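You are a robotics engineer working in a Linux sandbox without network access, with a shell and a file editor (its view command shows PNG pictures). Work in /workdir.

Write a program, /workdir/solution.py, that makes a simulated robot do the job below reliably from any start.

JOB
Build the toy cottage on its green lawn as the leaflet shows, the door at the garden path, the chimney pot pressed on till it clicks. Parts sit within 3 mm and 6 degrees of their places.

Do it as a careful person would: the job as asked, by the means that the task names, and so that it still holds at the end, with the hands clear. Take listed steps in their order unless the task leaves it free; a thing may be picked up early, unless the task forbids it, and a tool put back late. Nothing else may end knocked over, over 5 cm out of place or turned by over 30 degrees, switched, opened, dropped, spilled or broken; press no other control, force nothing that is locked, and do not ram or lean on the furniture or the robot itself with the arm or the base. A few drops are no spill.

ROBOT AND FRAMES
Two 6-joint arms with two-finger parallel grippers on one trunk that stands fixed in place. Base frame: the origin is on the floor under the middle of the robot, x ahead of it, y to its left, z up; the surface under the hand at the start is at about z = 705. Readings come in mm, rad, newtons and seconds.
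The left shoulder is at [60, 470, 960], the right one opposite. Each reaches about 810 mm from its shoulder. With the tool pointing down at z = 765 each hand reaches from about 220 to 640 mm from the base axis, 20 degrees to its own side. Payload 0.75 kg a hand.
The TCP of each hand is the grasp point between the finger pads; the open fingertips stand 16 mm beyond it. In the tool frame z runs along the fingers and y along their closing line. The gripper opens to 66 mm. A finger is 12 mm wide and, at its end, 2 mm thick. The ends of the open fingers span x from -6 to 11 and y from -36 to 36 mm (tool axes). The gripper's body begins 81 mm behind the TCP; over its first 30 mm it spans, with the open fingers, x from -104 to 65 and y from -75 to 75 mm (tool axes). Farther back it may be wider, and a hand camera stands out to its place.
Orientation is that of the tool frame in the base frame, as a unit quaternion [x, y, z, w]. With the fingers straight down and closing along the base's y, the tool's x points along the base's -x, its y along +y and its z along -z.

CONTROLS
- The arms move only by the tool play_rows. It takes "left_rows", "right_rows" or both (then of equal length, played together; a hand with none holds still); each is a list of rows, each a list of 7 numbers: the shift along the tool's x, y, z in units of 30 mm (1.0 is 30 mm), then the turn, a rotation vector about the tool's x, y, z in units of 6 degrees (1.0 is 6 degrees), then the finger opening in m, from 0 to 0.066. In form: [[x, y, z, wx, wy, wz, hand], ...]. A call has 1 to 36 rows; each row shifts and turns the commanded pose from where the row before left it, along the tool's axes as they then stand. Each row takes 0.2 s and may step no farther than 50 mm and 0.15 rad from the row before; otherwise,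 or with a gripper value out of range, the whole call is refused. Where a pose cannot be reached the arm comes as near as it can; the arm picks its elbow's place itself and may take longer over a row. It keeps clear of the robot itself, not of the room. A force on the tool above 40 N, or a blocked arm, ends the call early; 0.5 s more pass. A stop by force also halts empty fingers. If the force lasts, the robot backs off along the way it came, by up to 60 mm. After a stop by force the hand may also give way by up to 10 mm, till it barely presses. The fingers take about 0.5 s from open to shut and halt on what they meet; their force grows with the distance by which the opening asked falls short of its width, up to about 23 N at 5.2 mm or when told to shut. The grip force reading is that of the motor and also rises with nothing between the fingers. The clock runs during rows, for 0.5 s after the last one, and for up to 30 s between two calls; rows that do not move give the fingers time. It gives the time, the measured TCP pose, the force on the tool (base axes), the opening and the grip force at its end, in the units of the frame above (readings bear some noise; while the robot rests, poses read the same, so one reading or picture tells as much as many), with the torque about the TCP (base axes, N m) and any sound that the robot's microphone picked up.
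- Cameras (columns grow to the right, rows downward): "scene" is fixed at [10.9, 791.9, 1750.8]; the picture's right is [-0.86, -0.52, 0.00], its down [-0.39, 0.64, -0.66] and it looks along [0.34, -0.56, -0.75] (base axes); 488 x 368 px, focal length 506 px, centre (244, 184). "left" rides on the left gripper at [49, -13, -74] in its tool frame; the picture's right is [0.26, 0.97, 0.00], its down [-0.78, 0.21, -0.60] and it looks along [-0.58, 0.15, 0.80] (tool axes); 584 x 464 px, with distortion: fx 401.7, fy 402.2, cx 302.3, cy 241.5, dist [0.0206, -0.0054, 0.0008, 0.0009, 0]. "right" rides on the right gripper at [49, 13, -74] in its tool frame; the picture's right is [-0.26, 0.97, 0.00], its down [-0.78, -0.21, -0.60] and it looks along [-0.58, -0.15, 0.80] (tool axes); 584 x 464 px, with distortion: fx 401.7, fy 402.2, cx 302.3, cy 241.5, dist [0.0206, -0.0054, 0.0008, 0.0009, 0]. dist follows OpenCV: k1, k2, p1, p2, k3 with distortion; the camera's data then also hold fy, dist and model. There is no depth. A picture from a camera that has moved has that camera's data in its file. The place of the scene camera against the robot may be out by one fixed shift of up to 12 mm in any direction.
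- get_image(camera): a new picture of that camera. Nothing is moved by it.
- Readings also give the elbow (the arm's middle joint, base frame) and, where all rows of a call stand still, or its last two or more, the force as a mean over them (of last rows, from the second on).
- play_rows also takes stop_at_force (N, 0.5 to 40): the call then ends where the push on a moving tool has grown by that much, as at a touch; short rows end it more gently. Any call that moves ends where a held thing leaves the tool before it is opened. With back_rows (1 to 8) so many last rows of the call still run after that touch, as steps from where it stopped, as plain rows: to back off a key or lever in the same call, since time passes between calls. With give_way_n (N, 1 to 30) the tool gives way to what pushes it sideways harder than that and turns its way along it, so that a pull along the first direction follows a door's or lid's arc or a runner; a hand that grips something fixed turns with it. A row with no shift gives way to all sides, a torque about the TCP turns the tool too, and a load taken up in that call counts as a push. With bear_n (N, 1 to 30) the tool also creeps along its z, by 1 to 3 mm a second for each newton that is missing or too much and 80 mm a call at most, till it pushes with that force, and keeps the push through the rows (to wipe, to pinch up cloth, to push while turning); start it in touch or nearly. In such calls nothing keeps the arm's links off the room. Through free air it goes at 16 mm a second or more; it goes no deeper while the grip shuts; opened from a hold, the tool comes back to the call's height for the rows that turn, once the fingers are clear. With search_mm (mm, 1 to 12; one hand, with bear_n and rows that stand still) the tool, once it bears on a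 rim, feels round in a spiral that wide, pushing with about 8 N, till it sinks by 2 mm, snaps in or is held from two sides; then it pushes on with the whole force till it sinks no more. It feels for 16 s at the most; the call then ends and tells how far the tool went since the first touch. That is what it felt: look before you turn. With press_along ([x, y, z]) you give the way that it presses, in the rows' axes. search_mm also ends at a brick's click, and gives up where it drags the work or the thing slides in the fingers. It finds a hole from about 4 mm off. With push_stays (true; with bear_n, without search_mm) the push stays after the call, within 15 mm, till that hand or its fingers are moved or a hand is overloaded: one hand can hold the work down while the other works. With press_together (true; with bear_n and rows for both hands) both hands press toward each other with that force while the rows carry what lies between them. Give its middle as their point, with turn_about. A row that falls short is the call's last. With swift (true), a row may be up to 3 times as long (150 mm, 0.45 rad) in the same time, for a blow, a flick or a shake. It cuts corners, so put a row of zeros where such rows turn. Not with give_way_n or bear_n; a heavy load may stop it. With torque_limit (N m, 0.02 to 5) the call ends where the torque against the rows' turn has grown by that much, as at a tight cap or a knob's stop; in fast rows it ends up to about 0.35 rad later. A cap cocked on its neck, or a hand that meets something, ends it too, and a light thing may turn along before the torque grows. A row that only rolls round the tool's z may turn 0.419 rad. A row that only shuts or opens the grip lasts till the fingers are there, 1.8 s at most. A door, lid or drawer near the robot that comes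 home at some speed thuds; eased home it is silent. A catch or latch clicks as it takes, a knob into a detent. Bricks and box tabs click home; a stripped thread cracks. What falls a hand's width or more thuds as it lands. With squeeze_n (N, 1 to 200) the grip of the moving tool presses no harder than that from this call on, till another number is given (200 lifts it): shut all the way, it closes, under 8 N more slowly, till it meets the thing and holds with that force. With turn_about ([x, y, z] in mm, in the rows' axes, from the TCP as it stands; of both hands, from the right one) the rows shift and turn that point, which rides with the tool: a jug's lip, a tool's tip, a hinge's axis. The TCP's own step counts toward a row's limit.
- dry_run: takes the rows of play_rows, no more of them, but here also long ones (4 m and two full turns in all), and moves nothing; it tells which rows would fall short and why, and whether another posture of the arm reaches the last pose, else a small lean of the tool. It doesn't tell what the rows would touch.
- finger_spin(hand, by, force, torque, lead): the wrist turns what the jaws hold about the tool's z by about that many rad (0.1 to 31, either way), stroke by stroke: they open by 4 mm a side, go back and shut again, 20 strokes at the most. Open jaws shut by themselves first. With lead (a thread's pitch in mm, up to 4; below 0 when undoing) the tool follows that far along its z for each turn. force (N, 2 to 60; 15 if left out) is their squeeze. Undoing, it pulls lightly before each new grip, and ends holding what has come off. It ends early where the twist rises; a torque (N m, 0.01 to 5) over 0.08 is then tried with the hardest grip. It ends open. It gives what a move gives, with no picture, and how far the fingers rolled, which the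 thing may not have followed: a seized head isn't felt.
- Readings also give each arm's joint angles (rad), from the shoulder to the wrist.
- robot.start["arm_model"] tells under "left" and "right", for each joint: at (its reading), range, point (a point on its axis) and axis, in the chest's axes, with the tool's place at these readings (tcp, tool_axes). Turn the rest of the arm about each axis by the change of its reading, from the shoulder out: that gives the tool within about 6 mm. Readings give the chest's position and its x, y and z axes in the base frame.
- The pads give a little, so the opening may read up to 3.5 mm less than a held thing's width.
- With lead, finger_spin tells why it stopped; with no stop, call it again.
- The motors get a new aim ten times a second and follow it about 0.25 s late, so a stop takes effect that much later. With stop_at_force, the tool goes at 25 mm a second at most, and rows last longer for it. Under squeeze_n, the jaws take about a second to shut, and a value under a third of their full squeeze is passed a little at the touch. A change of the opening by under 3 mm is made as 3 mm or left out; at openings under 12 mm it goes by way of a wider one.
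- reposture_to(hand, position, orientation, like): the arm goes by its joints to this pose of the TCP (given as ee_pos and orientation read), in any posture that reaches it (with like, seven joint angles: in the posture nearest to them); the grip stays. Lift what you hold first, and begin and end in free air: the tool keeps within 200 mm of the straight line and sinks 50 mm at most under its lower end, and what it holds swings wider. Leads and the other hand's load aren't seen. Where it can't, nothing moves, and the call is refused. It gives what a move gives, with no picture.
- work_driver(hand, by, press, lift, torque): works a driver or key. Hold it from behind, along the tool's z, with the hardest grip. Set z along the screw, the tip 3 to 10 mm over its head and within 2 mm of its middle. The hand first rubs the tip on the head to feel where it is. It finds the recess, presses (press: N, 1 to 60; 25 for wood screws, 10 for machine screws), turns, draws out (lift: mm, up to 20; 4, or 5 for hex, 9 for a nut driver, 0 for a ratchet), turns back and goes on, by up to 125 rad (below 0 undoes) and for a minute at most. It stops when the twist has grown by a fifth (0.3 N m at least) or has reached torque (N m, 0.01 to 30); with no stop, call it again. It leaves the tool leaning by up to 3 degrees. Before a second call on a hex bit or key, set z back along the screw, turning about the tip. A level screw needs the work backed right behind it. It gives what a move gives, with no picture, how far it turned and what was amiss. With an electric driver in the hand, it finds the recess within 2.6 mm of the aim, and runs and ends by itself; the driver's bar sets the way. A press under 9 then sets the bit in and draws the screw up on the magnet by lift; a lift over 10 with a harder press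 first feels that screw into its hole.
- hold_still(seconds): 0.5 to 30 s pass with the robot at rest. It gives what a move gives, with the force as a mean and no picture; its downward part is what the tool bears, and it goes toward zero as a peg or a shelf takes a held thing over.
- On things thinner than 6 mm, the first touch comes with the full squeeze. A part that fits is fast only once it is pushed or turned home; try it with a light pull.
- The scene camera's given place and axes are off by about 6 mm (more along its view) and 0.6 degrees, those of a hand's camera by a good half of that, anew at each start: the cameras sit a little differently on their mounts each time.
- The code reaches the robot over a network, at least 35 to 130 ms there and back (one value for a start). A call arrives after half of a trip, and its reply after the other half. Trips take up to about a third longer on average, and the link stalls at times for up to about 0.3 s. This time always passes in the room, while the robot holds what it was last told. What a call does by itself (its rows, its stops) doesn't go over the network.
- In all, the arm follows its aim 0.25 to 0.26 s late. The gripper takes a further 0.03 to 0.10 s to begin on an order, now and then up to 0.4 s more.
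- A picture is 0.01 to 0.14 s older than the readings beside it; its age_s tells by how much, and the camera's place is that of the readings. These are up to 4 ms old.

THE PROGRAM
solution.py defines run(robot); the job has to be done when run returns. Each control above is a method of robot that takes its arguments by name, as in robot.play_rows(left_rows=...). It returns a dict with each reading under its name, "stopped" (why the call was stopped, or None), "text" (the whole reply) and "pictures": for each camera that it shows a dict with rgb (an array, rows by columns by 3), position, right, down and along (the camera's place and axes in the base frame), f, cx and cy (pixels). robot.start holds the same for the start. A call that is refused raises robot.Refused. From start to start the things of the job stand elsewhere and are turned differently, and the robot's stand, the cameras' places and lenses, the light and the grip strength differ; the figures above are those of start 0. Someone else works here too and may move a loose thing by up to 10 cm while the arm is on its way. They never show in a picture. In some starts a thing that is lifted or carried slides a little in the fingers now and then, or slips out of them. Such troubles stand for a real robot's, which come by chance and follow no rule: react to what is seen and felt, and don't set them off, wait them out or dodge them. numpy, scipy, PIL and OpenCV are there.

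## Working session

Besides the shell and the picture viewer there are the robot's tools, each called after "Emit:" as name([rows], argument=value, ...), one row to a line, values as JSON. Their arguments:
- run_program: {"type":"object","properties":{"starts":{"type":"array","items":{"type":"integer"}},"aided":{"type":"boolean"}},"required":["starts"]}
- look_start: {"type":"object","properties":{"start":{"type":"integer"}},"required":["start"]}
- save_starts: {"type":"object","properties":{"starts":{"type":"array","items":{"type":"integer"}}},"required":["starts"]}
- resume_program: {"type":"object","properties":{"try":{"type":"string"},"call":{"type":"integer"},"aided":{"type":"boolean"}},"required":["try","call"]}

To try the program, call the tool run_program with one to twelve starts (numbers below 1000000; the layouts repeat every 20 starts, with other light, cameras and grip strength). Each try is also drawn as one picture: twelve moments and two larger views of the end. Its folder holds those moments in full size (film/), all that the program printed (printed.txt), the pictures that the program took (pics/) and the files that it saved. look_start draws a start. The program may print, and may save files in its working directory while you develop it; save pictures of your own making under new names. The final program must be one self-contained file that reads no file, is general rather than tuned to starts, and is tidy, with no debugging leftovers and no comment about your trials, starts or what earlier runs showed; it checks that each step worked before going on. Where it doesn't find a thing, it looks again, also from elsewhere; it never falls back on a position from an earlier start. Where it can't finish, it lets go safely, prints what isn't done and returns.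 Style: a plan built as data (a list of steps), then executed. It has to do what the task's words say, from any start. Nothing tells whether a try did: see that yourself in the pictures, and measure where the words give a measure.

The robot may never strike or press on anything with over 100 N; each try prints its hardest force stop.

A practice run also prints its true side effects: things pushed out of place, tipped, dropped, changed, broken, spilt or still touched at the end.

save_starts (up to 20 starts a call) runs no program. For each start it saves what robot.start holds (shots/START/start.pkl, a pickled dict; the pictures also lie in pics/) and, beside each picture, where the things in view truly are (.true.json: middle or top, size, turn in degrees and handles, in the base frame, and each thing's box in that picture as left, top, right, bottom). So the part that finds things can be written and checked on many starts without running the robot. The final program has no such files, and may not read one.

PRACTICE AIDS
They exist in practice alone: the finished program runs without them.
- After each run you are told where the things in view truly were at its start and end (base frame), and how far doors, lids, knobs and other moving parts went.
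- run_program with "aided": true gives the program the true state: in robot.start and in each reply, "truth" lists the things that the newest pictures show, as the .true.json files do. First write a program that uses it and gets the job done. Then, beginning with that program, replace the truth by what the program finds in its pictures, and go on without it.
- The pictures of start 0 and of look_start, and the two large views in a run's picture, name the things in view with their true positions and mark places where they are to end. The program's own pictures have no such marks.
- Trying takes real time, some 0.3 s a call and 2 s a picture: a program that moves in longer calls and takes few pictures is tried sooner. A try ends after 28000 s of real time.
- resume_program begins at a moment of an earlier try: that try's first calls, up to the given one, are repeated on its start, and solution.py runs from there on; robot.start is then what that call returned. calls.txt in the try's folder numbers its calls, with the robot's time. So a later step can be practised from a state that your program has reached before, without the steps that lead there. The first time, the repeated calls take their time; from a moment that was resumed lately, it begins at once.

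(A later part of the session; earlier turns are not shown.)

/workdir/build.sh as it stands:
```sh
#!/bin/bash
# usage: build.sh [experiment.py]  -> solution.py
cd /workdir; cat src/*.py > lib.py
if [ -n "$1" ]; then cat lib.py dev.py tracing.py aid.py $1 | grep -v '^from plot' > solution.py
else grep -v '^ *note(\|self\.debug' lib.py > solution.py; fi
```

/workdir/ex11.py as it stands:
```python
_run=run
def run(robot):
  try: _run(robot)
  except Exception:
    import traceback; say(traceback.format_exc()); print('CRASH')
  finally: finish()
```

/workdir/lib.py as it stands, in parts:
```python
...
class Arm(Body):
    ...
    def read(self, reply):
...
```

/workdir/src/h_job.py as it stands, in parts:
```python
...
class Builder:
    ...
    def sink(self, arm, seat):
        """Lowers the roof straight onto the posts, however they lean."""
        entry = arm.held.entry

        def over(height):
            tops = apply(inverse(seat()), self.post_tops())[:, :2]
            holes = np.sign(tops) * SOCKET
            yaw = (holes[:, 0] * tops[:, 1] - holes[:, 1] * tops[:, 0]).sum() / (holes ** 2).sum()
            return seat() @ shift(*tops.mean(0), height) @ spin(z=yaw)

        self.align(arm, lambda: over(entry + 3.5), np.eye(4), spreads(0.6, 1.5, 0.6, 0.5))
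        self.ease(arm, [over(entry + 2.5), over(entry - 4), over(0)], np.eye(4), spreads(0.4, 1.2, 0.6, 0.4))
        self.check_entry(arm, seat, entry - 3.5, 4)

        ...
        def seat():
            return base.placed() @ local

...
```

Emit:
run_program(starts=[34,40,43], aided=true)

```text
start 34: the program ran to its end; ended at 593 s after 552 calls; force stops 0; side effects: none; picture: runs/029_start34/film.png
truly, at the start (base frame, mm): cottage lawn middle [353.0, -23.0, 716.0], turned -79.0 degrees; grooved corner post middle [299.0, 211.0, 760.0], turned -95.0 degrees; grooved corner post middle [351.0, 206.0, 760.0], turned -95.0 degrees; grooved corner post middle [403.0, 201.0, 760.0], turned -95.0 degrees; grooved corner post middle [454.0, 196.0, 760.0], turned -95.0 degrees; cottage blue window panel middle [417.0, 340.0, 748.0], turned -95.0 degrees; cottage short side panel middle [309.0, 350.0, 748.0], turned -95.0 degrees; cottage short side panel middle [471.0, 335.0, 748.0], turned -95.0 degrees; cottage yellow door panel middle [363.0, 345.0, 748.0], turned -95.0 degrees; cottage roof middle [425.0, -302.0, 752.0], turned -2.0 degrees; chimney pot middle [315.0, -350.0, 720.0], turned 99.0 degrees; wooden play tray middle [386.0, 298.0, 716.0], turned -95.0 degrees; leaflet middle [655.0, 121.0, 838.0], turned -92.0 degrees; wooden play tray middle [401.0, -301.0, 712.0], turned -89.0 degrees
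truly, at the end (base frame, mm): cottage lawn middle [353.0, -23.0, 716.0], turned -79.0 degrees; grooved corner post middle [403.0, -69.0, 761.0], turned 11.0 degrees; grooved corner post middle [303.0, 24.0, 761.0], turned -79.0 degrees; grooved corner post middle [382.0, 39.0, 761.0], turned -79.0 degrees; cottage blue window panel middle [393.0, -16.0, 764.0], turned -79.0 degrees; cottage short side panel middle [343.0, 32.0, 764.0], turned -169.0 degrees; cottage roof middle [352.0, -22.0, 843.0], turned 101.0 degrees; chimney pot middle [352.0, -22.0, 888.0], turned -161.0 degrees; wooden play tray middle [401.0, -305.0, 712.0], turned -89.0 degrees; wooden play tray middle [385.0, 298.0, 716.0], turned -95.0 degrees; green hexagon block middle [608.0, -449.0, 724.0], turned -39.0 degrees; blue cylinder block middle [608.0, -343.0, 724.0], turned -73.0 degrees; yellow triangle block middle [635.0, -393.0, 724.0], turned -56.0 degrees; red cube block middle [630.0, -290.0, 721.0], turned -90.0 degrees; blue stacking ring middle [585.0, -220.0, 714.0], turned -90.0 degrees; glockenspiel mallet middle [512.0, -620.0, 713.0], turned -90.0 degrees
truly, parts that move: shape sorter lid turns from 0 (shut) to 115 (open) degrees: -0 at the start, -0 to -0 on the way, -0 at the end
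pot: the pot is not where it was

start 40: the program ran to its end; ended at 549 s after 536 calls; force stops 0; side effects: none; picture: runs/029_start40/film.png
truly, at the start (base frame, mm): cottage lawn middle [441.0, -9.0, 716.0], turned -101.0 degrees; grooved corner post middle [355.0, 195.0, 760.0], turned -91.0 degrees; grooved corner post middle [407.0, 194.0, 760.0], turned -91.0 degrees; grooved corner post middle [459.0, 193.0, 760.0], turned -91.0 degrees; grooved corner post middle [511.0, 192.0, 760.0], turned -91.0 degrees; cottage blue window panel middle [463.0, 333.0, 748.0], turned -91.0 degrees; cottage short side panel middle [355.0, 335.0, 748.0], turned -91.0 degrees; cottage short side panel middle [517.0, 332.0, 748.0], turned -91.0 degrees; cottage yellow door panel middle [409.0, 334.0, 748.0], turned -91.0 degrees; cottage roof middle [459.0, -287.0, 752.0], turned -74.0 degrees; chimney pot middle [421.0, -431.0, 720.0], turned -79.0 degrees; wooden play tray middle [435.0, 289.0, 716.0], turned -91.0 degrees; leaflet middle [729.0, 148.0, 838.0], turned -90.0 degrees; top grey drawer middle [424.0, 436.0, 567.0], slid to 0.0 (shut 0.0, open 296.0); wooden play tray middle [440.0, -313.0, 712.0], turned -88.0 degrees
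truly, at the end (base frame, mm): cottage lawn middle [441.0, -9.0, 716.0], turned -101.0 degrees; cottage roof middle [440.0, -10.0, 843.0], turned -101.0 degrees; chimney pot middle [440.0, -10.0, 888.0], turned -126.0 degrees; wooden play tray middle [440.0, -313.0, 712.0], turned -88.0 degrees; wooden play tray middle [435.0, 289.0, 716.0], turned -91.0 degrees; green hexagon block middle [658.0, -449.0, 724.0], turned -39.0 degrees; blue cylinder block middle [658.0, -343.0, 724.0], turned -73.0 degrees; middle birch drawer middle [431.0, -428.0, 591.0], slid to 0.0 (shut 0.0, open 304.0); yellow triangle block middle [685.0, -393.0, 724.0], turned -56.0 degrees; glockenspiel mallet middle [562.0, -620.0, 713.0], turned -90.0 degrees
truly, parts that move: top grey drawer slides from 0 (shut) to 296 (open) mm: 0 at the start, 0 to 0 on the way, 0 at the end; left birch drawer slides from 0 (shut) to 304 (open) mm: 0 at the start, 0 to 0 on the way, 0 at the end; middle birch drawer slides from 0 (shut) to 304 (open) mm: 0 at the start, 0 to 0 on the way, 0 at the end

start 43: the program ran to its end; ended at 544 s after 515 calls; force stops 0; side effects: none; picture: runs/029_start43/film.png
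truly, at the start (base frame, mm): cottage lawn middle [401.0, 100.0, 716.0], turned -112.0 degrees; grooved corner post middle [351.0, 310.0, 760.0], turned -93.0 degrees; grooved corner post middle [403.0, 307.0, 760.0], turned -93.0 degrees; grooved corner post middle [455.0, 305.0, 760.0], turned -93.0 degrees; grooved corner post middle [507.0, 302.0, 760.0], turned -93.0 degrees; cottage blue window panel middle [463.0, 444.0, 748.0], turned -93.0 degrees; cottage short side panel middle [355.0, 450.0, 748.0], turned -93.0 degrees; cottage short side panel middle [516.0, 442.0, 748.0], turned -93.0 degrees; cottage yellow door panel middle [409.0, 447.0, 748.0], turned -93.0 degrees; cottage roof middle [463.0, -226.0, 752.0], turned -109.0 degrees; chimney pot middle [331.0, -260.0, 720.0], turned -129.0 degrees; wooden play tray middle [433.0, 401.0, 716.0], turned -93.0 degrees; wooden play tray middle [423.0, -208.0, 712.0], turned -92.0 degrees; left birch drawer middle [431.0, 94.0, 591.0], slid to 0.0 (shut 0.0, open 304.0); top grey drawer middle [424.0, 536.0, 567.0], slid to 0.0 (shut 0.0, open 296.0); blue stacking ring middle [635.0, -120.0, 714.0], turned -90.0 degrees
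truly, at the end (base frame, mm): cottage lawn middle [401.0, 100.0, 716.0], turned -112.0 degrees; cottage roof middle [400.0, 102.0, 843.0], turned 68.0 degrees; chimney pot middle [400.0, 102.0, 888.0], turned -83.0 degrees; wooden play tray middle [433.0, 401.0, 716.0], turned -93.0 degrees; wooden play tray middle [423.0, -208.0, 712.0], turned -92.0 degrees; glockenspiel mallet middle [562.0, -520.0, 713.0], turned -90.0 degrees; green hexagon block middle [658.0, -349.0, 724.0], turned -39.0 degrees; leaflet middle [689.0, 240.0, 838.0], turned -90.0 degrees; middle birch drawer middle [431.0, -328.0, 591.0], slid to 0.0 (shut 0.0, open 304.0); toy glockenspiel middle [650.0, -520.0, 718.0], turned -90.0 degrees
truly, parts that move: left birch drawer slides from 0 (shut) to 304 (open) mm: 0 at the start, 0 to 0 on the way, 0 at the end; top grey drawer slides from 0 (shut) to 296 (open) mm: 0 at the start, 0 to 0 on the way, 0 at the end; middle birch drawer slides from 0 (shut) to 304 (open) mm: 0 at the start, 0 to 0 on the way, 0 at the end
```

```bash
cd /workdir && for d in runs/029*; do echo "## $d"; grep 'TRUTH\|believed\|^push\|TROUBLE\|feel\|Trace\|Error' $d/trace.txt | sed 's/grooved c[^|]*|//g; s/cottage [bys][^|]*|//g' | cut -c1-200; done
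```

```text
## runs/029_start34
TRUTH set the roof on lawn [353.0, -23.0, 716.0] -79.0        cottage r [  0.2   1.  138. ] 0.0 | chimney p [314.1 -97.7  16. ] 10.0
   believed roof [ 0.34  0.3  75.19  0.02 -0.19 -0.51]
TROUBLE the pot is not where it was
TRUTH check the cottage lawn [353.0, -23.0, 716.0] -79.0        cottage r [  1.2   0.8 138. ] 0.0 | chimney p [  1.2   0.8 183. ] 8.0
   believed roof [ 0.61  0.73 75.37 -0.11  0.08 -0.38]
push (1, 0, 0) 2 [ 0.1 -0.1 -0.1] [-4.1 -4.9  4.4]
push (1, 0, 0) 4 [ 0.3 -0.  -0.1] [3.1 8.4 8.8]
push (1, 0, 0) 6 [ 0.3 -0.4 -0. ] [-12.1 -14.2   1.6]
push (1, 0, 0) 8 [ 0.9 -0.7  0.1] [-4.8  0.1  5.1]
TRUTH pushed (1, 0, 0) lawn [353.0, -23.0, 716.0] -79.0        cottage r [  1.4   1.8 138. ] 0.0 | chimney p [  1.4   1.8 183. ] 8.0
   believed roof [ 0.65  0.72 75.36 -0.1   0.04 -0.35]
TRUTH released lawn [353.0, -23.0, 716.0] -79.0        cottage r [  1.2   0.8 138. ] 0.0 | chimney p [  1.2   0.8 183. ] 8.0
   believed roof [ 0.65  0.72 75.36 -0.1   0.04 -0.35]
push (-1, 0, 0) 2 [0.  0.1 0. ] [ -7.  -11.6   0.7]
push (-1, 0, 0) 4 [0.1 0.1 0. ] [ -7.9 -14.6  -0.2]
push (-1, 0, 0) 6 [ 0.1  0.8 -0. ] [-0.4 -5.3  4.9]
push (-1, 0, 0) 8 [-0.7  1.4 -0. ] [ -6.1 -14.8   1. ]
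TRUTH pushed (-1, 0, 0) lawn [353.0, -23.0, 716.0] -79.0        cottage r [  0.2   1.  138. ] 0.0 | chimney p [  0.   0. 183.] 8.0
   believed roof [ 0.65  0.72 75.36 -0.1   0.04 -0.35]
TRUTH released lawn [353.0, -23.0, 716.0] -79.0        cottage r [  0.2   1.  138. ] 0.0 | chimney p [  0.2   1.  183. ] 8.0
   believed roof [ 0.65  0.72 75.36 -0.1   0.04 -0.35]
push (0, 1, 0) 2 [-0.2 -0.8 -0.4] [12.2 22.7  0.7]
push (0, 1, 0) 4 [ 1.  -1.5  0. ] [10.2 18.2 -0.1]
push (0, 1, 0) 6 [ 2.  -2.1 -0.1] [ 3.9 10.9 -3.5]
push (0, 1, 0) 8 [ 3.  -2.2  0.2] [12.1 24.3 -1.2]
TRUTH pushed (0, 1, 0) lawn [353.0, -23.0, 716.0] -79.0        cottage r [  2.7   3.5 138. ] 0.0 | chimney p [  2.7   3.5 183. ] 8.0
   believed roof [ 0.65  0.72 75.36 -0.1   0.04 -0.35]
TRUTH released lawn [353.0, -23.0, 716.0] -79.0        cottage r [  2.2   0.6 138. ] 0.0 | chimney p [  2.2   0.6 183. ] 8.0
   believed roof [ 0.65  0.72 75.36 -0.1   0.04 -0.35]
push (0, -1, 0) 2 [-0.4  0.6 -0.4] [ -4.9 -11.1   0.7]
push (0, -1, 0) 4 [-0.5  0.7 -0.4] [ 0.4 -3.   4. ]
push (0, -1, 0) 6 [-2.1  1.9 -0.1] [ -5.3 -12.8   0.3]
push (0, -1, 0) 8 [-2.2  2.  -0.2] [3.8 0.6 6.1]
TRUTH pushed (0, -1, 0) lawn [353.0, -23.0, 716.0] -79.0      cottage r [ -1.2  -0.8 138. ] 0.0 | chimney p [ -1.2  -0.8 183. ] 8.0
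   believed roof [ 0.65  0.72 75.36 -0.1   0.04 -0.35]
TRUTH released lawn [353.0, -23.0, 716.0] -79.0      cottage r [ -1.2  -0.8 138. ] 0.0 | chimney p [ -1.2  -0.8 183. ] 8.0
   believed roof [ 0.65  0.72 75.36 -0.1   0.04 -0.35]
## runs/029_start40
TRUTH set the roof on lawn [441.0, -9.0, 716.0] -101.0    cottage r [ -0.2   1.  138. ] 0.0 | chimney p [419.4  59.1  16. ] 35.0
   believed roof [ -0.3    0.76  75.48   0.16   2.15 179.8 ]
TRUTH check the cottage lawn [441.0, -9.0, 716.0] -101.0    cottage r [ -1.2   0.8 138. ] 0.0 | chimney p [ -1.2   0.8 183. ] -25.0
   believed roof [  -0.46    1.22   75.54   -0.18   -0.63 -179.92]
push (1, 0, 0) 2 [-0.4 -0.3  0.3] [ 3.1 -2.7  0.2]
push (1, 0, 0) 4 [-1.8 -1.6  0.8] [ 4.3 -4.4 -0.8]
push (1, 0, 0) 6 [-3.6 -3.6  1.3] [  8.3 -10.8   0.9]
TRUTH pushed (1, 0, 0) lawn [441.0, -9.0, 716.0] -101.0 cottage r [  3.3  -1.4 140. ] 0.0 | chimney p [  3.5  -2.4 185. ] -25.0
   believed roof [  -0.58    1.22   75.56   -0.13   -0.07 -179.75]
TRUTH released lawn [441.0, -9.0, 716.0] -101.0 cottage r [  0.2  -1.  138. ] 0.0 | chimney p [  0.2  -1.  183. ] -25.0
   believed roof [  -0.58    1.22   75.56   -0.13   -0.07 -179.75]
push (-1, 0, 0) 2 [1.  0.1 0.5] [ 15.4 -20.    0. ]
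push (-1, 0, 0) 4 [3.  1.7 0.7] [  9.8 -11.8  -0.3]
push (-1, 0, 0) 6 [3.5 2.5 0.3] [ 15.4 -21.9   0.7]
push (-1, 0, 0) 8 [4.3 3.7 0.5] [ 0.6 -3.6 -1.4]
TRUTH pushed (-1, 0, 0) lawn [441.0, -9.0, 716.0] -101.0 cottage r [ -3.7   3.4 139. ] 0.0 | chimney p [ -3.7   3.4 184. ] -25.0
   believed roof [  -0.58    1.22   75.56   -0.13   -0.07 -179.75]
TRUTH released lawn [441.0, -9.0, 716.0] -101.0 cottage r [  1.8   1.4 138. ] 0.0 | chimney p [  1.8   1.4 183. ] -25.0
   believed roof [  -0.58    1.22   75.56   -0.13   -0.07 -179.75]
push (0, 1, 0) 2 [-0.2  1.1  0.3] [-2.5  3.3 -2.5]
push (0, 1, 0) 4 [1.8 0.6 1. ] [ 12.3 -15.3   0.5]
push (0, 1, 0) 6 [2.9 1.7 1. ] [-0.4 -2.4 -0.6]
push (0, 1, 0) 8 [3.5 2.6 1.5] [-5.1  4.7 -2. ]
TRUTH pushed (0, 1, 0) lawn [441.0, -9.0, 716.0] -101.0 cottage r [ -1.7   3.7 140. ] 0.0 | chimney p [ -1.6   2.8 185. ] -25.0
   believed roof [  -0.58    1.22   75.56   -0.13   -0.07 -179.75]
TRUTH released lawn [441.0, -9.0, 716.0] -101.0 cottage r [ -1.   -0.2 138. ] 0.0 | chimney p [ -1.   -0.2 183. ] -25.0
   believed roof [  -0.58    1.22   75.56   -0.13   -0.07 -179.75]
push (0, -1, 0) 2 [ 0.2 -0.2 -0.1] [-13.2  15.6   0.1]
push (0, -1, 0) 4 [-0.1 -0.8 -0.4] [-3.5  6.7  2. ]
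push (0, -1, 0) 6 [-0.5 -1.2 -0.2] [-8.6 13.1  1.1]
push (0, -1, 0) 8 [-1.  -1.9  0.1] [-2.4  6.9  3.6]
TRUTH pushed (0, -1, 0) lawn [441.0, -9.0, 716.0] -101.0 cottage r [  1.4  -1.8 138. ] 0.0 | chimney p [  1.4  -1.8 183. ] -25.0
   believed roof [  -0.58    1.22   75.56   -0.13   -0.07 -179.75]
TRUTH released lawn [441.0, -9.0, 716.0] -101.0 cottage r [  1.2  -0.8 138. ] 0.0 | chimney p [  1.2  -0.8 183. ] -25.0
   believed roof [  -0.58    1.22   75.56   -0.13   -0.07 -179.75]
## runs/029_start43
TRUTH set the roof on lawn [401.0, 100.0, 716.0] -112.0    cottage r [ -0.6  -1.3 138. ] 0.0 | chimney p [360.  70.  15.] -17.0
   believed roof [-0.33 -0.03 75.12 -0.12 -0.15 -0.21]
TRUTH check the cottage lawn [401.0, 100.0, 716.0] -112.0 cottage r [  0.4  -0.9 138. ] 0.0 | chimney p [  0.4  -0.9 183. ] 28.0
   believed roof [-0.19 -0.26 75.19 -0.06 -0.02  0.16]
push (1, 0, 0) 2 [-0.6 -0.5  0.2] [ 8.4 -8.8  0.4]
push (1, 0, 0) 4 [-2.2 -1.7  0.1] [ 14.2 -14.9   0.1]
push (1, 0, 0) 6 [-2.4 -2.   0.3] [ 16.  -15.1  -0.2]
push (1, 0, 0) 8 [-4.  -3.3  1.1] [ 9.2 -6.5 -1.7]
TRUTH pushed (1, 0, 0) lawn [401.0, 100.0, 716.0] -112.0 cottage r [  3.7  -3.9 139. ] 0.0 | chimney p [  4.7  -3.5 184. ] 28.0
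   believed roof [-0.2  -0.28 75.19 -0.08  0.01  0.17]
TRUTH released lawn [401.0, 100.0, 716.0] -112.0 cottage r [ -0.9  -0.4 138. ] 0.0 | chimney p [ -0.9  -0.4 183. ] 28.0
   believed roof [-0.2  -0.28 75.19 -0.08  0.01  0.17]
push (-1, 0, 0) 2 [-0.  -0.1 -0.1] [-4.1  4.8  1.6]
push (-1, 0, 0) 4 [ 0.4  0.3 -0.1] [-5.   2.4  4. ]
push (-1, 0, 0) 6 [ 0.5  0.5 -0. ] [-7.8  3.6  2.8]
push (-1, 0, 0) 8 [1.5 2.  0.6] [-14.3  12.    0.2]
TRUTH pushed (-1, 0, 0) lawn [401.0, 100.0, 716.0] -112.0 cottage r [ -2.8  -1.1 138. ] 0.0 | chimney p [ -4.1  -0.6 184. ] 28.0
   believed roof [-0.2  -0.28 75.19 -0.08  0.01  0.17]
TRUTH released lawn [401.0, 100.0, 716.0] -112.0 cottage r [  0.4  -0.9 138. ] 0.0 | chimney p [  0.4  -0.9 183. ] 28.0
   believed roof [-0.2  -0.28 75.19 -0.08  0.01  0.17]
push (0, 1, 0) 2 [0.  0.1 0. ] [  9.8 -11.8  -0.8]
push (0, 1, 0) 4 [1.9 0.1 0.4] [ 10.7 -12.6  -0.7]
push (0, 1, 0) 6 [2.6 0.7 0.6] [ 0.7 -1.3 -5. ]
push (0, 1, 0) 8 [3.5 1.2 1.1] [ 6.5 -8.9 -1.1]
TRUTH pushed (0, 1, 0) lawn [401.0, 100.0, 716.0] -112.0 cottage r [ -1.7   1.5 139. ] 0.0 | chimney p [ -1.7   1.5 184. ] 29.0
   believed roof [-0.2  -0.28 75.19 -0.08  0.01  0.17]
TRUTH released lawn [401.0, 100.0, 716.0] -112.0 cottage r [ -1.7   1.5 138. ] 0.0 | chimney p [ -1.7   1.5 183. ] 29.0
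   believed roof [-0.2  -0.28 75.19 -0.08  0.01  0.17]
push (0, -1, 0) 2 [-0.1  0.1  0. ] [-1.2  1.8  3.7]
push (0, -1, 0) 4 [-0.3 -0.   0.1] [-3.7  5.3  2.9]
push (0, -1, 0) 6 [-0.4 -0.  -0. ] [ 3.9 -1.5  7.9]
push (0, -1, 0) 8 [-1.2  0.1  0.2] [1.3 0.2 6.2]
TRUTH pushed (0, -1, 0) lawn [401.0, 100.0, 716.0] -112.0 cottage r [ -1.1  -2.6 138. ] 0.0 | chimney p [ -1.1  -2.6 183. ] 29.0
   believed roof [-0.2  -0.28 75.19 -0.08  0.01  0.17]
TRUTH released lawn [401.0, 100.0, 716.0] -112.0 cottage r [ -1.5  -1.7 138. ] 0.0 | chimney p [ -1.5  -1.7 183. ] 29.0
   believed roof [-0.2  -0.28 75.19 -0.08  0.01  0.17]
```

```bash
cd /workdir && sed -n '/===== set the roof/,/===== check/p' runs/029_start34/trace.txt | cut -c1-190 | grep -v TRUTH | head -90
```

```text
===== set the roof on
pickup right 0.2 [ -4.2   0.   72.  180.   -0.    0. ]
  match d156 call 385 right roof 0.99/146 finger 0.99/75 finger 1.00/78
  match d157 call 387 right roof 0.99/163 finger 0.99/75 finger 1.00/78
gripped 27.6 [ 0.22 -0.24  0.48  0.09 -0.13  0.06]
  match d158 call 393 right roof 0.95/178 finger 0.95/61 finger 0.98/56
put right 0.2 [  -4.48   -0.11   71.35 -179.91    0.04   -0.13]
vantage [ 0.58  0.95  0.8   0.64  1.47 -2.5 ]
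  match d159 call 400 right roof 0.95/178 finger 0.98/61 finger 0.98/56
  match d160 call 401 left lawn 0.94/21 post 0.67/56 post 0.07/14 post 0.90/30 post 0.93/58 white panel 0.60/5 blue panel 0.95/36 white panel 0.88/16 roof 0.84/155 finger 0.92/71 finger 0.56
  match d161 call 401 left lawn 0.94/21 post 0.66/55 post 0.90/30 post 0.93/58 white panel 0.60/5 blue panel 0.95/36 white panel 0.88/16 roof 0.85/155 finger 0.90/71 finger 0.56/70
  match d162 call 403 right roof 0.97/178 finger 0.98/60 finger 0.98/56
  match d163 call 404 left lawn 0.94/21 post 0.73/40 post 0.88/16 post 0.95/43 blue panel 0.89/8 white panel 1.00/4 roof 0.87/174 finger 0.87/68 finger 0.56/70
align 0 [1.2  0.98 2.2  0.18 0.44 0.1 ]
  match d164 call 409 right roof 0.96/178 finger 0.98/60 finger 0.98/56
  match d165 call 410 left lawn 0.94/21 post 0.69/38 post 0.80/14 post 0.95/41 blue panel 0.88/7 white panel 1.00/4 roof 0.90/176 finger 0.87/67 finger 0.56/70
align 1 [0.51 0.6  1.97 0.11 0.16 0.01]
ease [ 0.56 -1.36 -1.1  -0.29 -0.27 -0.03] [-2.8 -7.1 -0.2]
ease [-0.37  0.66  1.36  0.22  0.12 -0.05] [10.3 17.5 11.8]
  match d166 call 417 right roof 0.95/177 finger 1.00/60 finger 0.98/56
  match d167 call 418 left lawn 0.98/21 post 0.68/33 post 0.71/6 post 0.92/35 blue panel 0.88/7 white panel 1.00/4 roof 0.93/177 finger 0.82/65 finger 0.55/70
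entered [ 0.32  1.25  0.93  0.14 -0.21 -0.45]
  match d168 call 421 left lawn 1.00/21 post 0.68/33 post 0.71/6 post 0.97/34 blue panel 0.90/9 white panel 1.00/4 roof 0.92/186 finger 0.83/71 finger 0.55/70
  match d169 call 422 right roof 0.98/150 finger 1.00/75 finger 0.99/79
SEATED roof True [ 0.31  0.67  0.62  0.05 -0.19 -0.53] [0.28 0.43 0.3  0.16 0.12 0.25]
   believed roof [ 0.34  0.3  75.19  0.02 -0.19 -0.51]
===== find the chimney pot
  match d170 call 425 right lawn 1.00/17 finger 0.97/67 finger 0.97/73
  match d171 call 425 right pot 0.96/16 finger 0.97/67 finger 0.97/73
   spot pot 0.68 [ 315. -354.  717.] [-0.13  0.99  0.05] 97 0.96/16
  match d172 call 425 right pot 0.94/16 finger 0.97/67 finger 0.97/73
   spot pot 0.68 [ 315. -354.  717.] [ 0.14 -0.99  0.05] -81 0.94/16
  match d173 call 425 right pot 0.59/19 finger 0.97/67 finger 0.97/73
   spot pot 0.57 [ 314. -351.  720.] [-0.  0. -1.] 174 0.59/19
  match d174 call 425 right pot 0.63/15 finger 0.97/67 finger 0.97/73
   spot pot 0.56 [ 318. -350.  719.] [-0.  0.  1.] 11 0.63/15
  match d175 call 427 right finger 1.00/67 finger 1.00/73
  match d176 call 427 right pot 0.73/34 finger 1.00/67 finger 1.00/73
   spot pot 0.43 [ 341. -390.  719.] [-0.75  0.66  0.05] 138 0.73/34
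  match d177 call 427 right pot 0.96/33 finger 1.00/67 finger 1.00/73
   spot pot 0.43 [ 340. -388.  722.] [ 0.8  -0.6   0.04] -36 0.96/33
  match d178 call 427 right pot 0.38/24 finger 1.00/67 finger 1.00/73
   spot pot 0.41 [ 338. -388.  718.] [ 0.   -0.02 -1.  ] -172 0.38/24
  match d179 call 427 right pot 0.42/22 finger 1.00/67 finger 1.00/73
   spot pot 0.40 [ 339. -386.  718.] [0.   0.01 1.  ] 4 0.42/22
===== set the pot on the chimney
pickup right 0.4 [-10.75   2.88  15.85 156.29 -20.58  72.88]
  match d180 call 431 right pot 0.00/33 finger 0.62/75 finger 0.74/79
  match d181 call 431 right finger 0.62/75 finger 0.74/79
  match d182 call 431 right pot 0.00/33
TROUBLE the pot is not where it was
  match d183 call 434 right lawn 1.00/5 finger 1.00/67 finger 1.00/73
  match d184 call 434 right pot 1.00/16 finger 1.00/67 finger 1.00/73
   spot pot 0.62 [ 374. -436.  717.] [0.85 0.53 0.06] 32 1.00/16
  match d185 call 434 right pot 0.96/16 finger 1.00/67 finger 1.00/73
   spot pot 0.62 [ 374. -436.  717.] [-0.84 -0.54  0.05] -147 0.96/16
  match d186 call 434 right pot 0.75/15 finger 1.00/67 finger 1.00/73
   spot pot 0.61 [ 370. -436.  720.] [0.   0.01 1.  ] -6 0.75/15
  match d187 call 434 right pot 0.70/17 finger 1.00/67 finger 1.00/73
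   spot pot 0.60 [ 371. -438.  719.] [ 0.   -0.01 -1.  ] 174 0.70/17
  match d188 call 436 right finger 1.00/67 finger 1.00/73
  match d189 call 436 right pot 0.96/47 finger 1.00/67 finger 1.00/73
   spot pot 0.64 [ 373. -435.  723.] [0.87 0.5  0.04] 30 0.96/47
  match d190 call 436 right pot 0.72/47 finger 1.00/67 finger 1.00/73
   spot pot 0.64 [ 372. -435.  723.] [-0.84 -0.54  0.04] -147 0.72/47
  match d191 call 436 right pot 0.30/30 finger 1.00/67 finger 1.00/73
   spot pot 0.62 [ 372. -436.  720.] [ 0.  0. -1.] 175 0.30/30
  match d192 call 436 right pot 0.35/37 finger 1.00/67 finger 1.00/73
   spot pot 0.61 [ 370. -436.  719.] [-0.  0.  1.] 8 0.35/37
pickup right 0.4 [ -10.75   -2.88   15.85 -156.29  -20.58  -72.88]
  match d193 call 440 right pot 1.00/17 finger 0.55/75 finger 0.16/79
  match d194 call 440 right pot 1.00/17 finger 0.55/75
  match d195 call 442 right pot 0.95/57 finger 0.57/75 finger 0.27/79
  match d196 call 442 right pot 0.95/57 finger 0.57/75
gripped 18.0 [-0.49  0.37 -1.6   0.29 -0.06  0.16]
  match d197 call 449 right pot 0.91/55 finger 0.27/67 finger 0.04/67
  match d198 call 449 right pot 0.91/55
put right 0.4 [   8.8     8.75   17.89   50.08 -121.36   24.23]
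vantage [ 0.56  0.68  1.04  0.61  1.59 -1.62]
  match d199 call 455 right lawn 1.00/3 roof 0.98/81 pot 0.95/57 finger 0.94/67 finger 0.91/68
  match d200 call 456 left lawn 0.98/14 post 0.85/13 post 0.88/8 roof 0.92/152 pot 1.00/21 finger 1.00/67 finger 0.56/70
  match d201 call 458 right lawn 1.00/3 roof 0.96/82 pot 0.95/56 finger 0.93/67 finger 0.96/68
  match d202 call 459 left lawn 1.00/14 post 0.92/12 post 1.00/8 roof 0.92/154 pot 1.00/20 finger 1.00/55 finger 0.56/70
align 0 [1.39 1.15 3.68 0.21 0.48 0.25]
  match d203 call 463 right lawn 1.00/2 roof 0.98/80 pot 0.83/58 finger 0.94/67 finger 0.94/68
  match d204 call 464 left lawn 0.98/14 post 0.92/11 post 1.00/7 roof 0.92/154 pot 1.00/20 finger 1.00/52 finger 0.55/70
align 1 [0.5  0.71 1.09 0.21 0.08 0.12]
ease [ 0.26  0.61 -0.78  0.53 -0.12  0.56] [-4.3 -2.   2.6]
  match d205 call 470 right lawn 1.00/2 roof 0.99/88 pot 0.83/58 finger 0.93/67 finger 0.96/68
  match d206 call 471 left lawn 0.98/15 post 0.67/14 post 0.90/9 roof 0.92/149 pot 0.91/21 finger 1.00/49 finger 0.49/70
```

```bash
cd /workdir && ls runs/029_start34 | grep -v '^d[0-9]' ; cat dm.py; python3 dm.py 029_start34 3 170-171 175 180 184 189; grep -n 'spot pot\|TROUBLE' runs/028_start34/trace.txt runs/028_start54/trace.txt | cut -c1-150 | head -30
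```

```text
calls.txt
col.pkl
film
film.png
pics
printed.txt
raw.pkl
solution.py
steer.pkl
trace.txt
import sys,glob,cv2
from plot import grid
d=sorted(glob.glob('runs/%s*'%sys.argv[1]))[0]; 
def idx(a):
    if '-' in a: x,y=a.split('-'); return range(int(x),int(y)+1)
    return [int(a)]
ims=[cv2.imread('%s/d%03d.jpg'%(d,i)) for a in sys.argv[3:] for i in idx(a)]; ims=[i for i in ims if i is not None]
grid(ims,int(sys.argv[2]),'v/m1.png')
runs/028_start34/trace.txt:182:TROUBLE the white panel is not where it was
runs/028_start34/trace.txt:329:   spot pot 0.68 [ 313. -354.  717.] [ 0.16 -0.99  0.05] -80 0.94/16
runs/028_start34/trace.txt:331:   spot pot 0.68 [ 313. -354.  717.] [-0.15  0.99  0.05] 98 0.96/16
runs/028_start34/trace.txt:333:   spot pot 0.56 [ 315. -350.  719.] [-0.  0.  1.] -11 0.72/14
runs/028_start34/trace.txt:335:   spot pot 0.56 [ 312. -351.  720.] [-0.  0. -1.] -176 0.65/15
runs/028_start34/trace.txt:338:   spot pot 0.72 [ 313. -353.  721.] [ 0.15 -0.99  0.04] -81 0.91/46
runs/028_start34/trace.txt:340:   spot pot 0.72 [ 313. -352.  721.] [-0.2   0.98  0.04] 101 0.79/45
runs/028_start34/trace.txt:342:   spot pot 0.68 [ 313. -349.  721.] [ 0.    0.01 -1.  ] 168 0.53/32
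runs/028_start34/trace.txt:344:   spot pot 0.63 [ 312. -350.  718.] [-0. -0.  1.] 3 0.35/37
runs/028_start54/trace.txt:180:TROUBLE the white panel is not where it was
runs/028_start54/trace.txt:188:TROUBLE the white panel is not where it was
runs/028_start54/trace.txt:318:   spot pot 0.66 [ 311. -354.  717.] [ 0.1  -0.99  0.05] -84 1.00/16
runs/028_start54/trace.txt:320:   spot pot 0.66 [ 311. -354.  717.] [-0.1   0.99  0.05] 95 0.97/16
runs/028_start54/trace.txt:322:   spot pot 0.56 [ 314. -350.  720.] [-0.  0.  1.] -1 0.65/15
runs/028_start54/trace.txt:324:   spot pot 0.55 [ 310. -351.  720.] [-0.  0. -1.] -175 0.68/15
runs/028_start54/trace.txt:327:   spot pot 0.72 [ 312. -352.  722.] [ 0.14 -0.99  0.05] -82 0.89/46
runs/028_start54/trace.txt:329:   spot pot 0.72 [ 312. -352.  722.] [-0.18  0.98  0.04] 100 0.76/46
runs/028_start54/trace.txt:331:   spot pot 0.68 [ 312. -349.  720.] [ 0.01 -0.   -1.  ] 172 0.55/31
runs/028_start54/trace.txt:333:   spot pot 0.63 [ 313. -349.  719.] [ 0. -0.  1.] 3 0.44/37
```

View /workdir/v/m1.png

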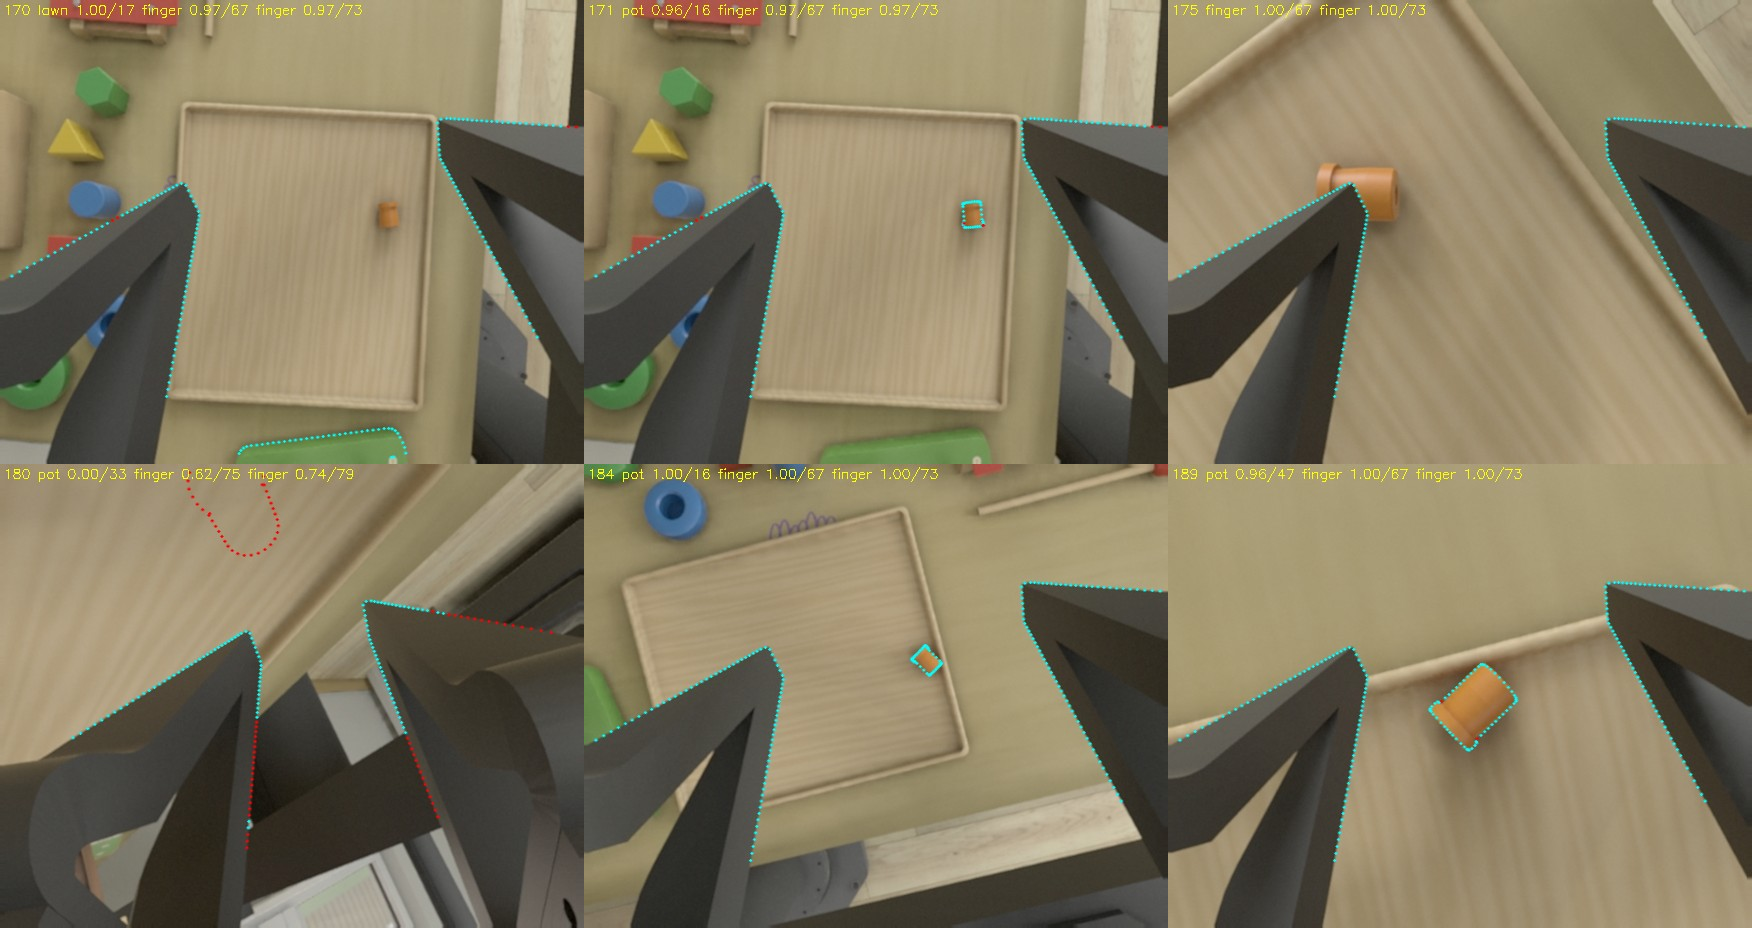

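```bash
cd /workdir && python3 - <<'E'
def sub(f,a,b):
    s=open(f).read(); assert s.count(a)==1,(f,a,s.count(a)); open(f,'w').write(s.replace(a,b))
sub('src/h_job.py','over(entry - 4), over(0)]','over(entry - 4), seat()]')
E
./build.sh ex11.py && python3 -c "import solution"; rm -f trace.txt
```

```text
(no output)
```

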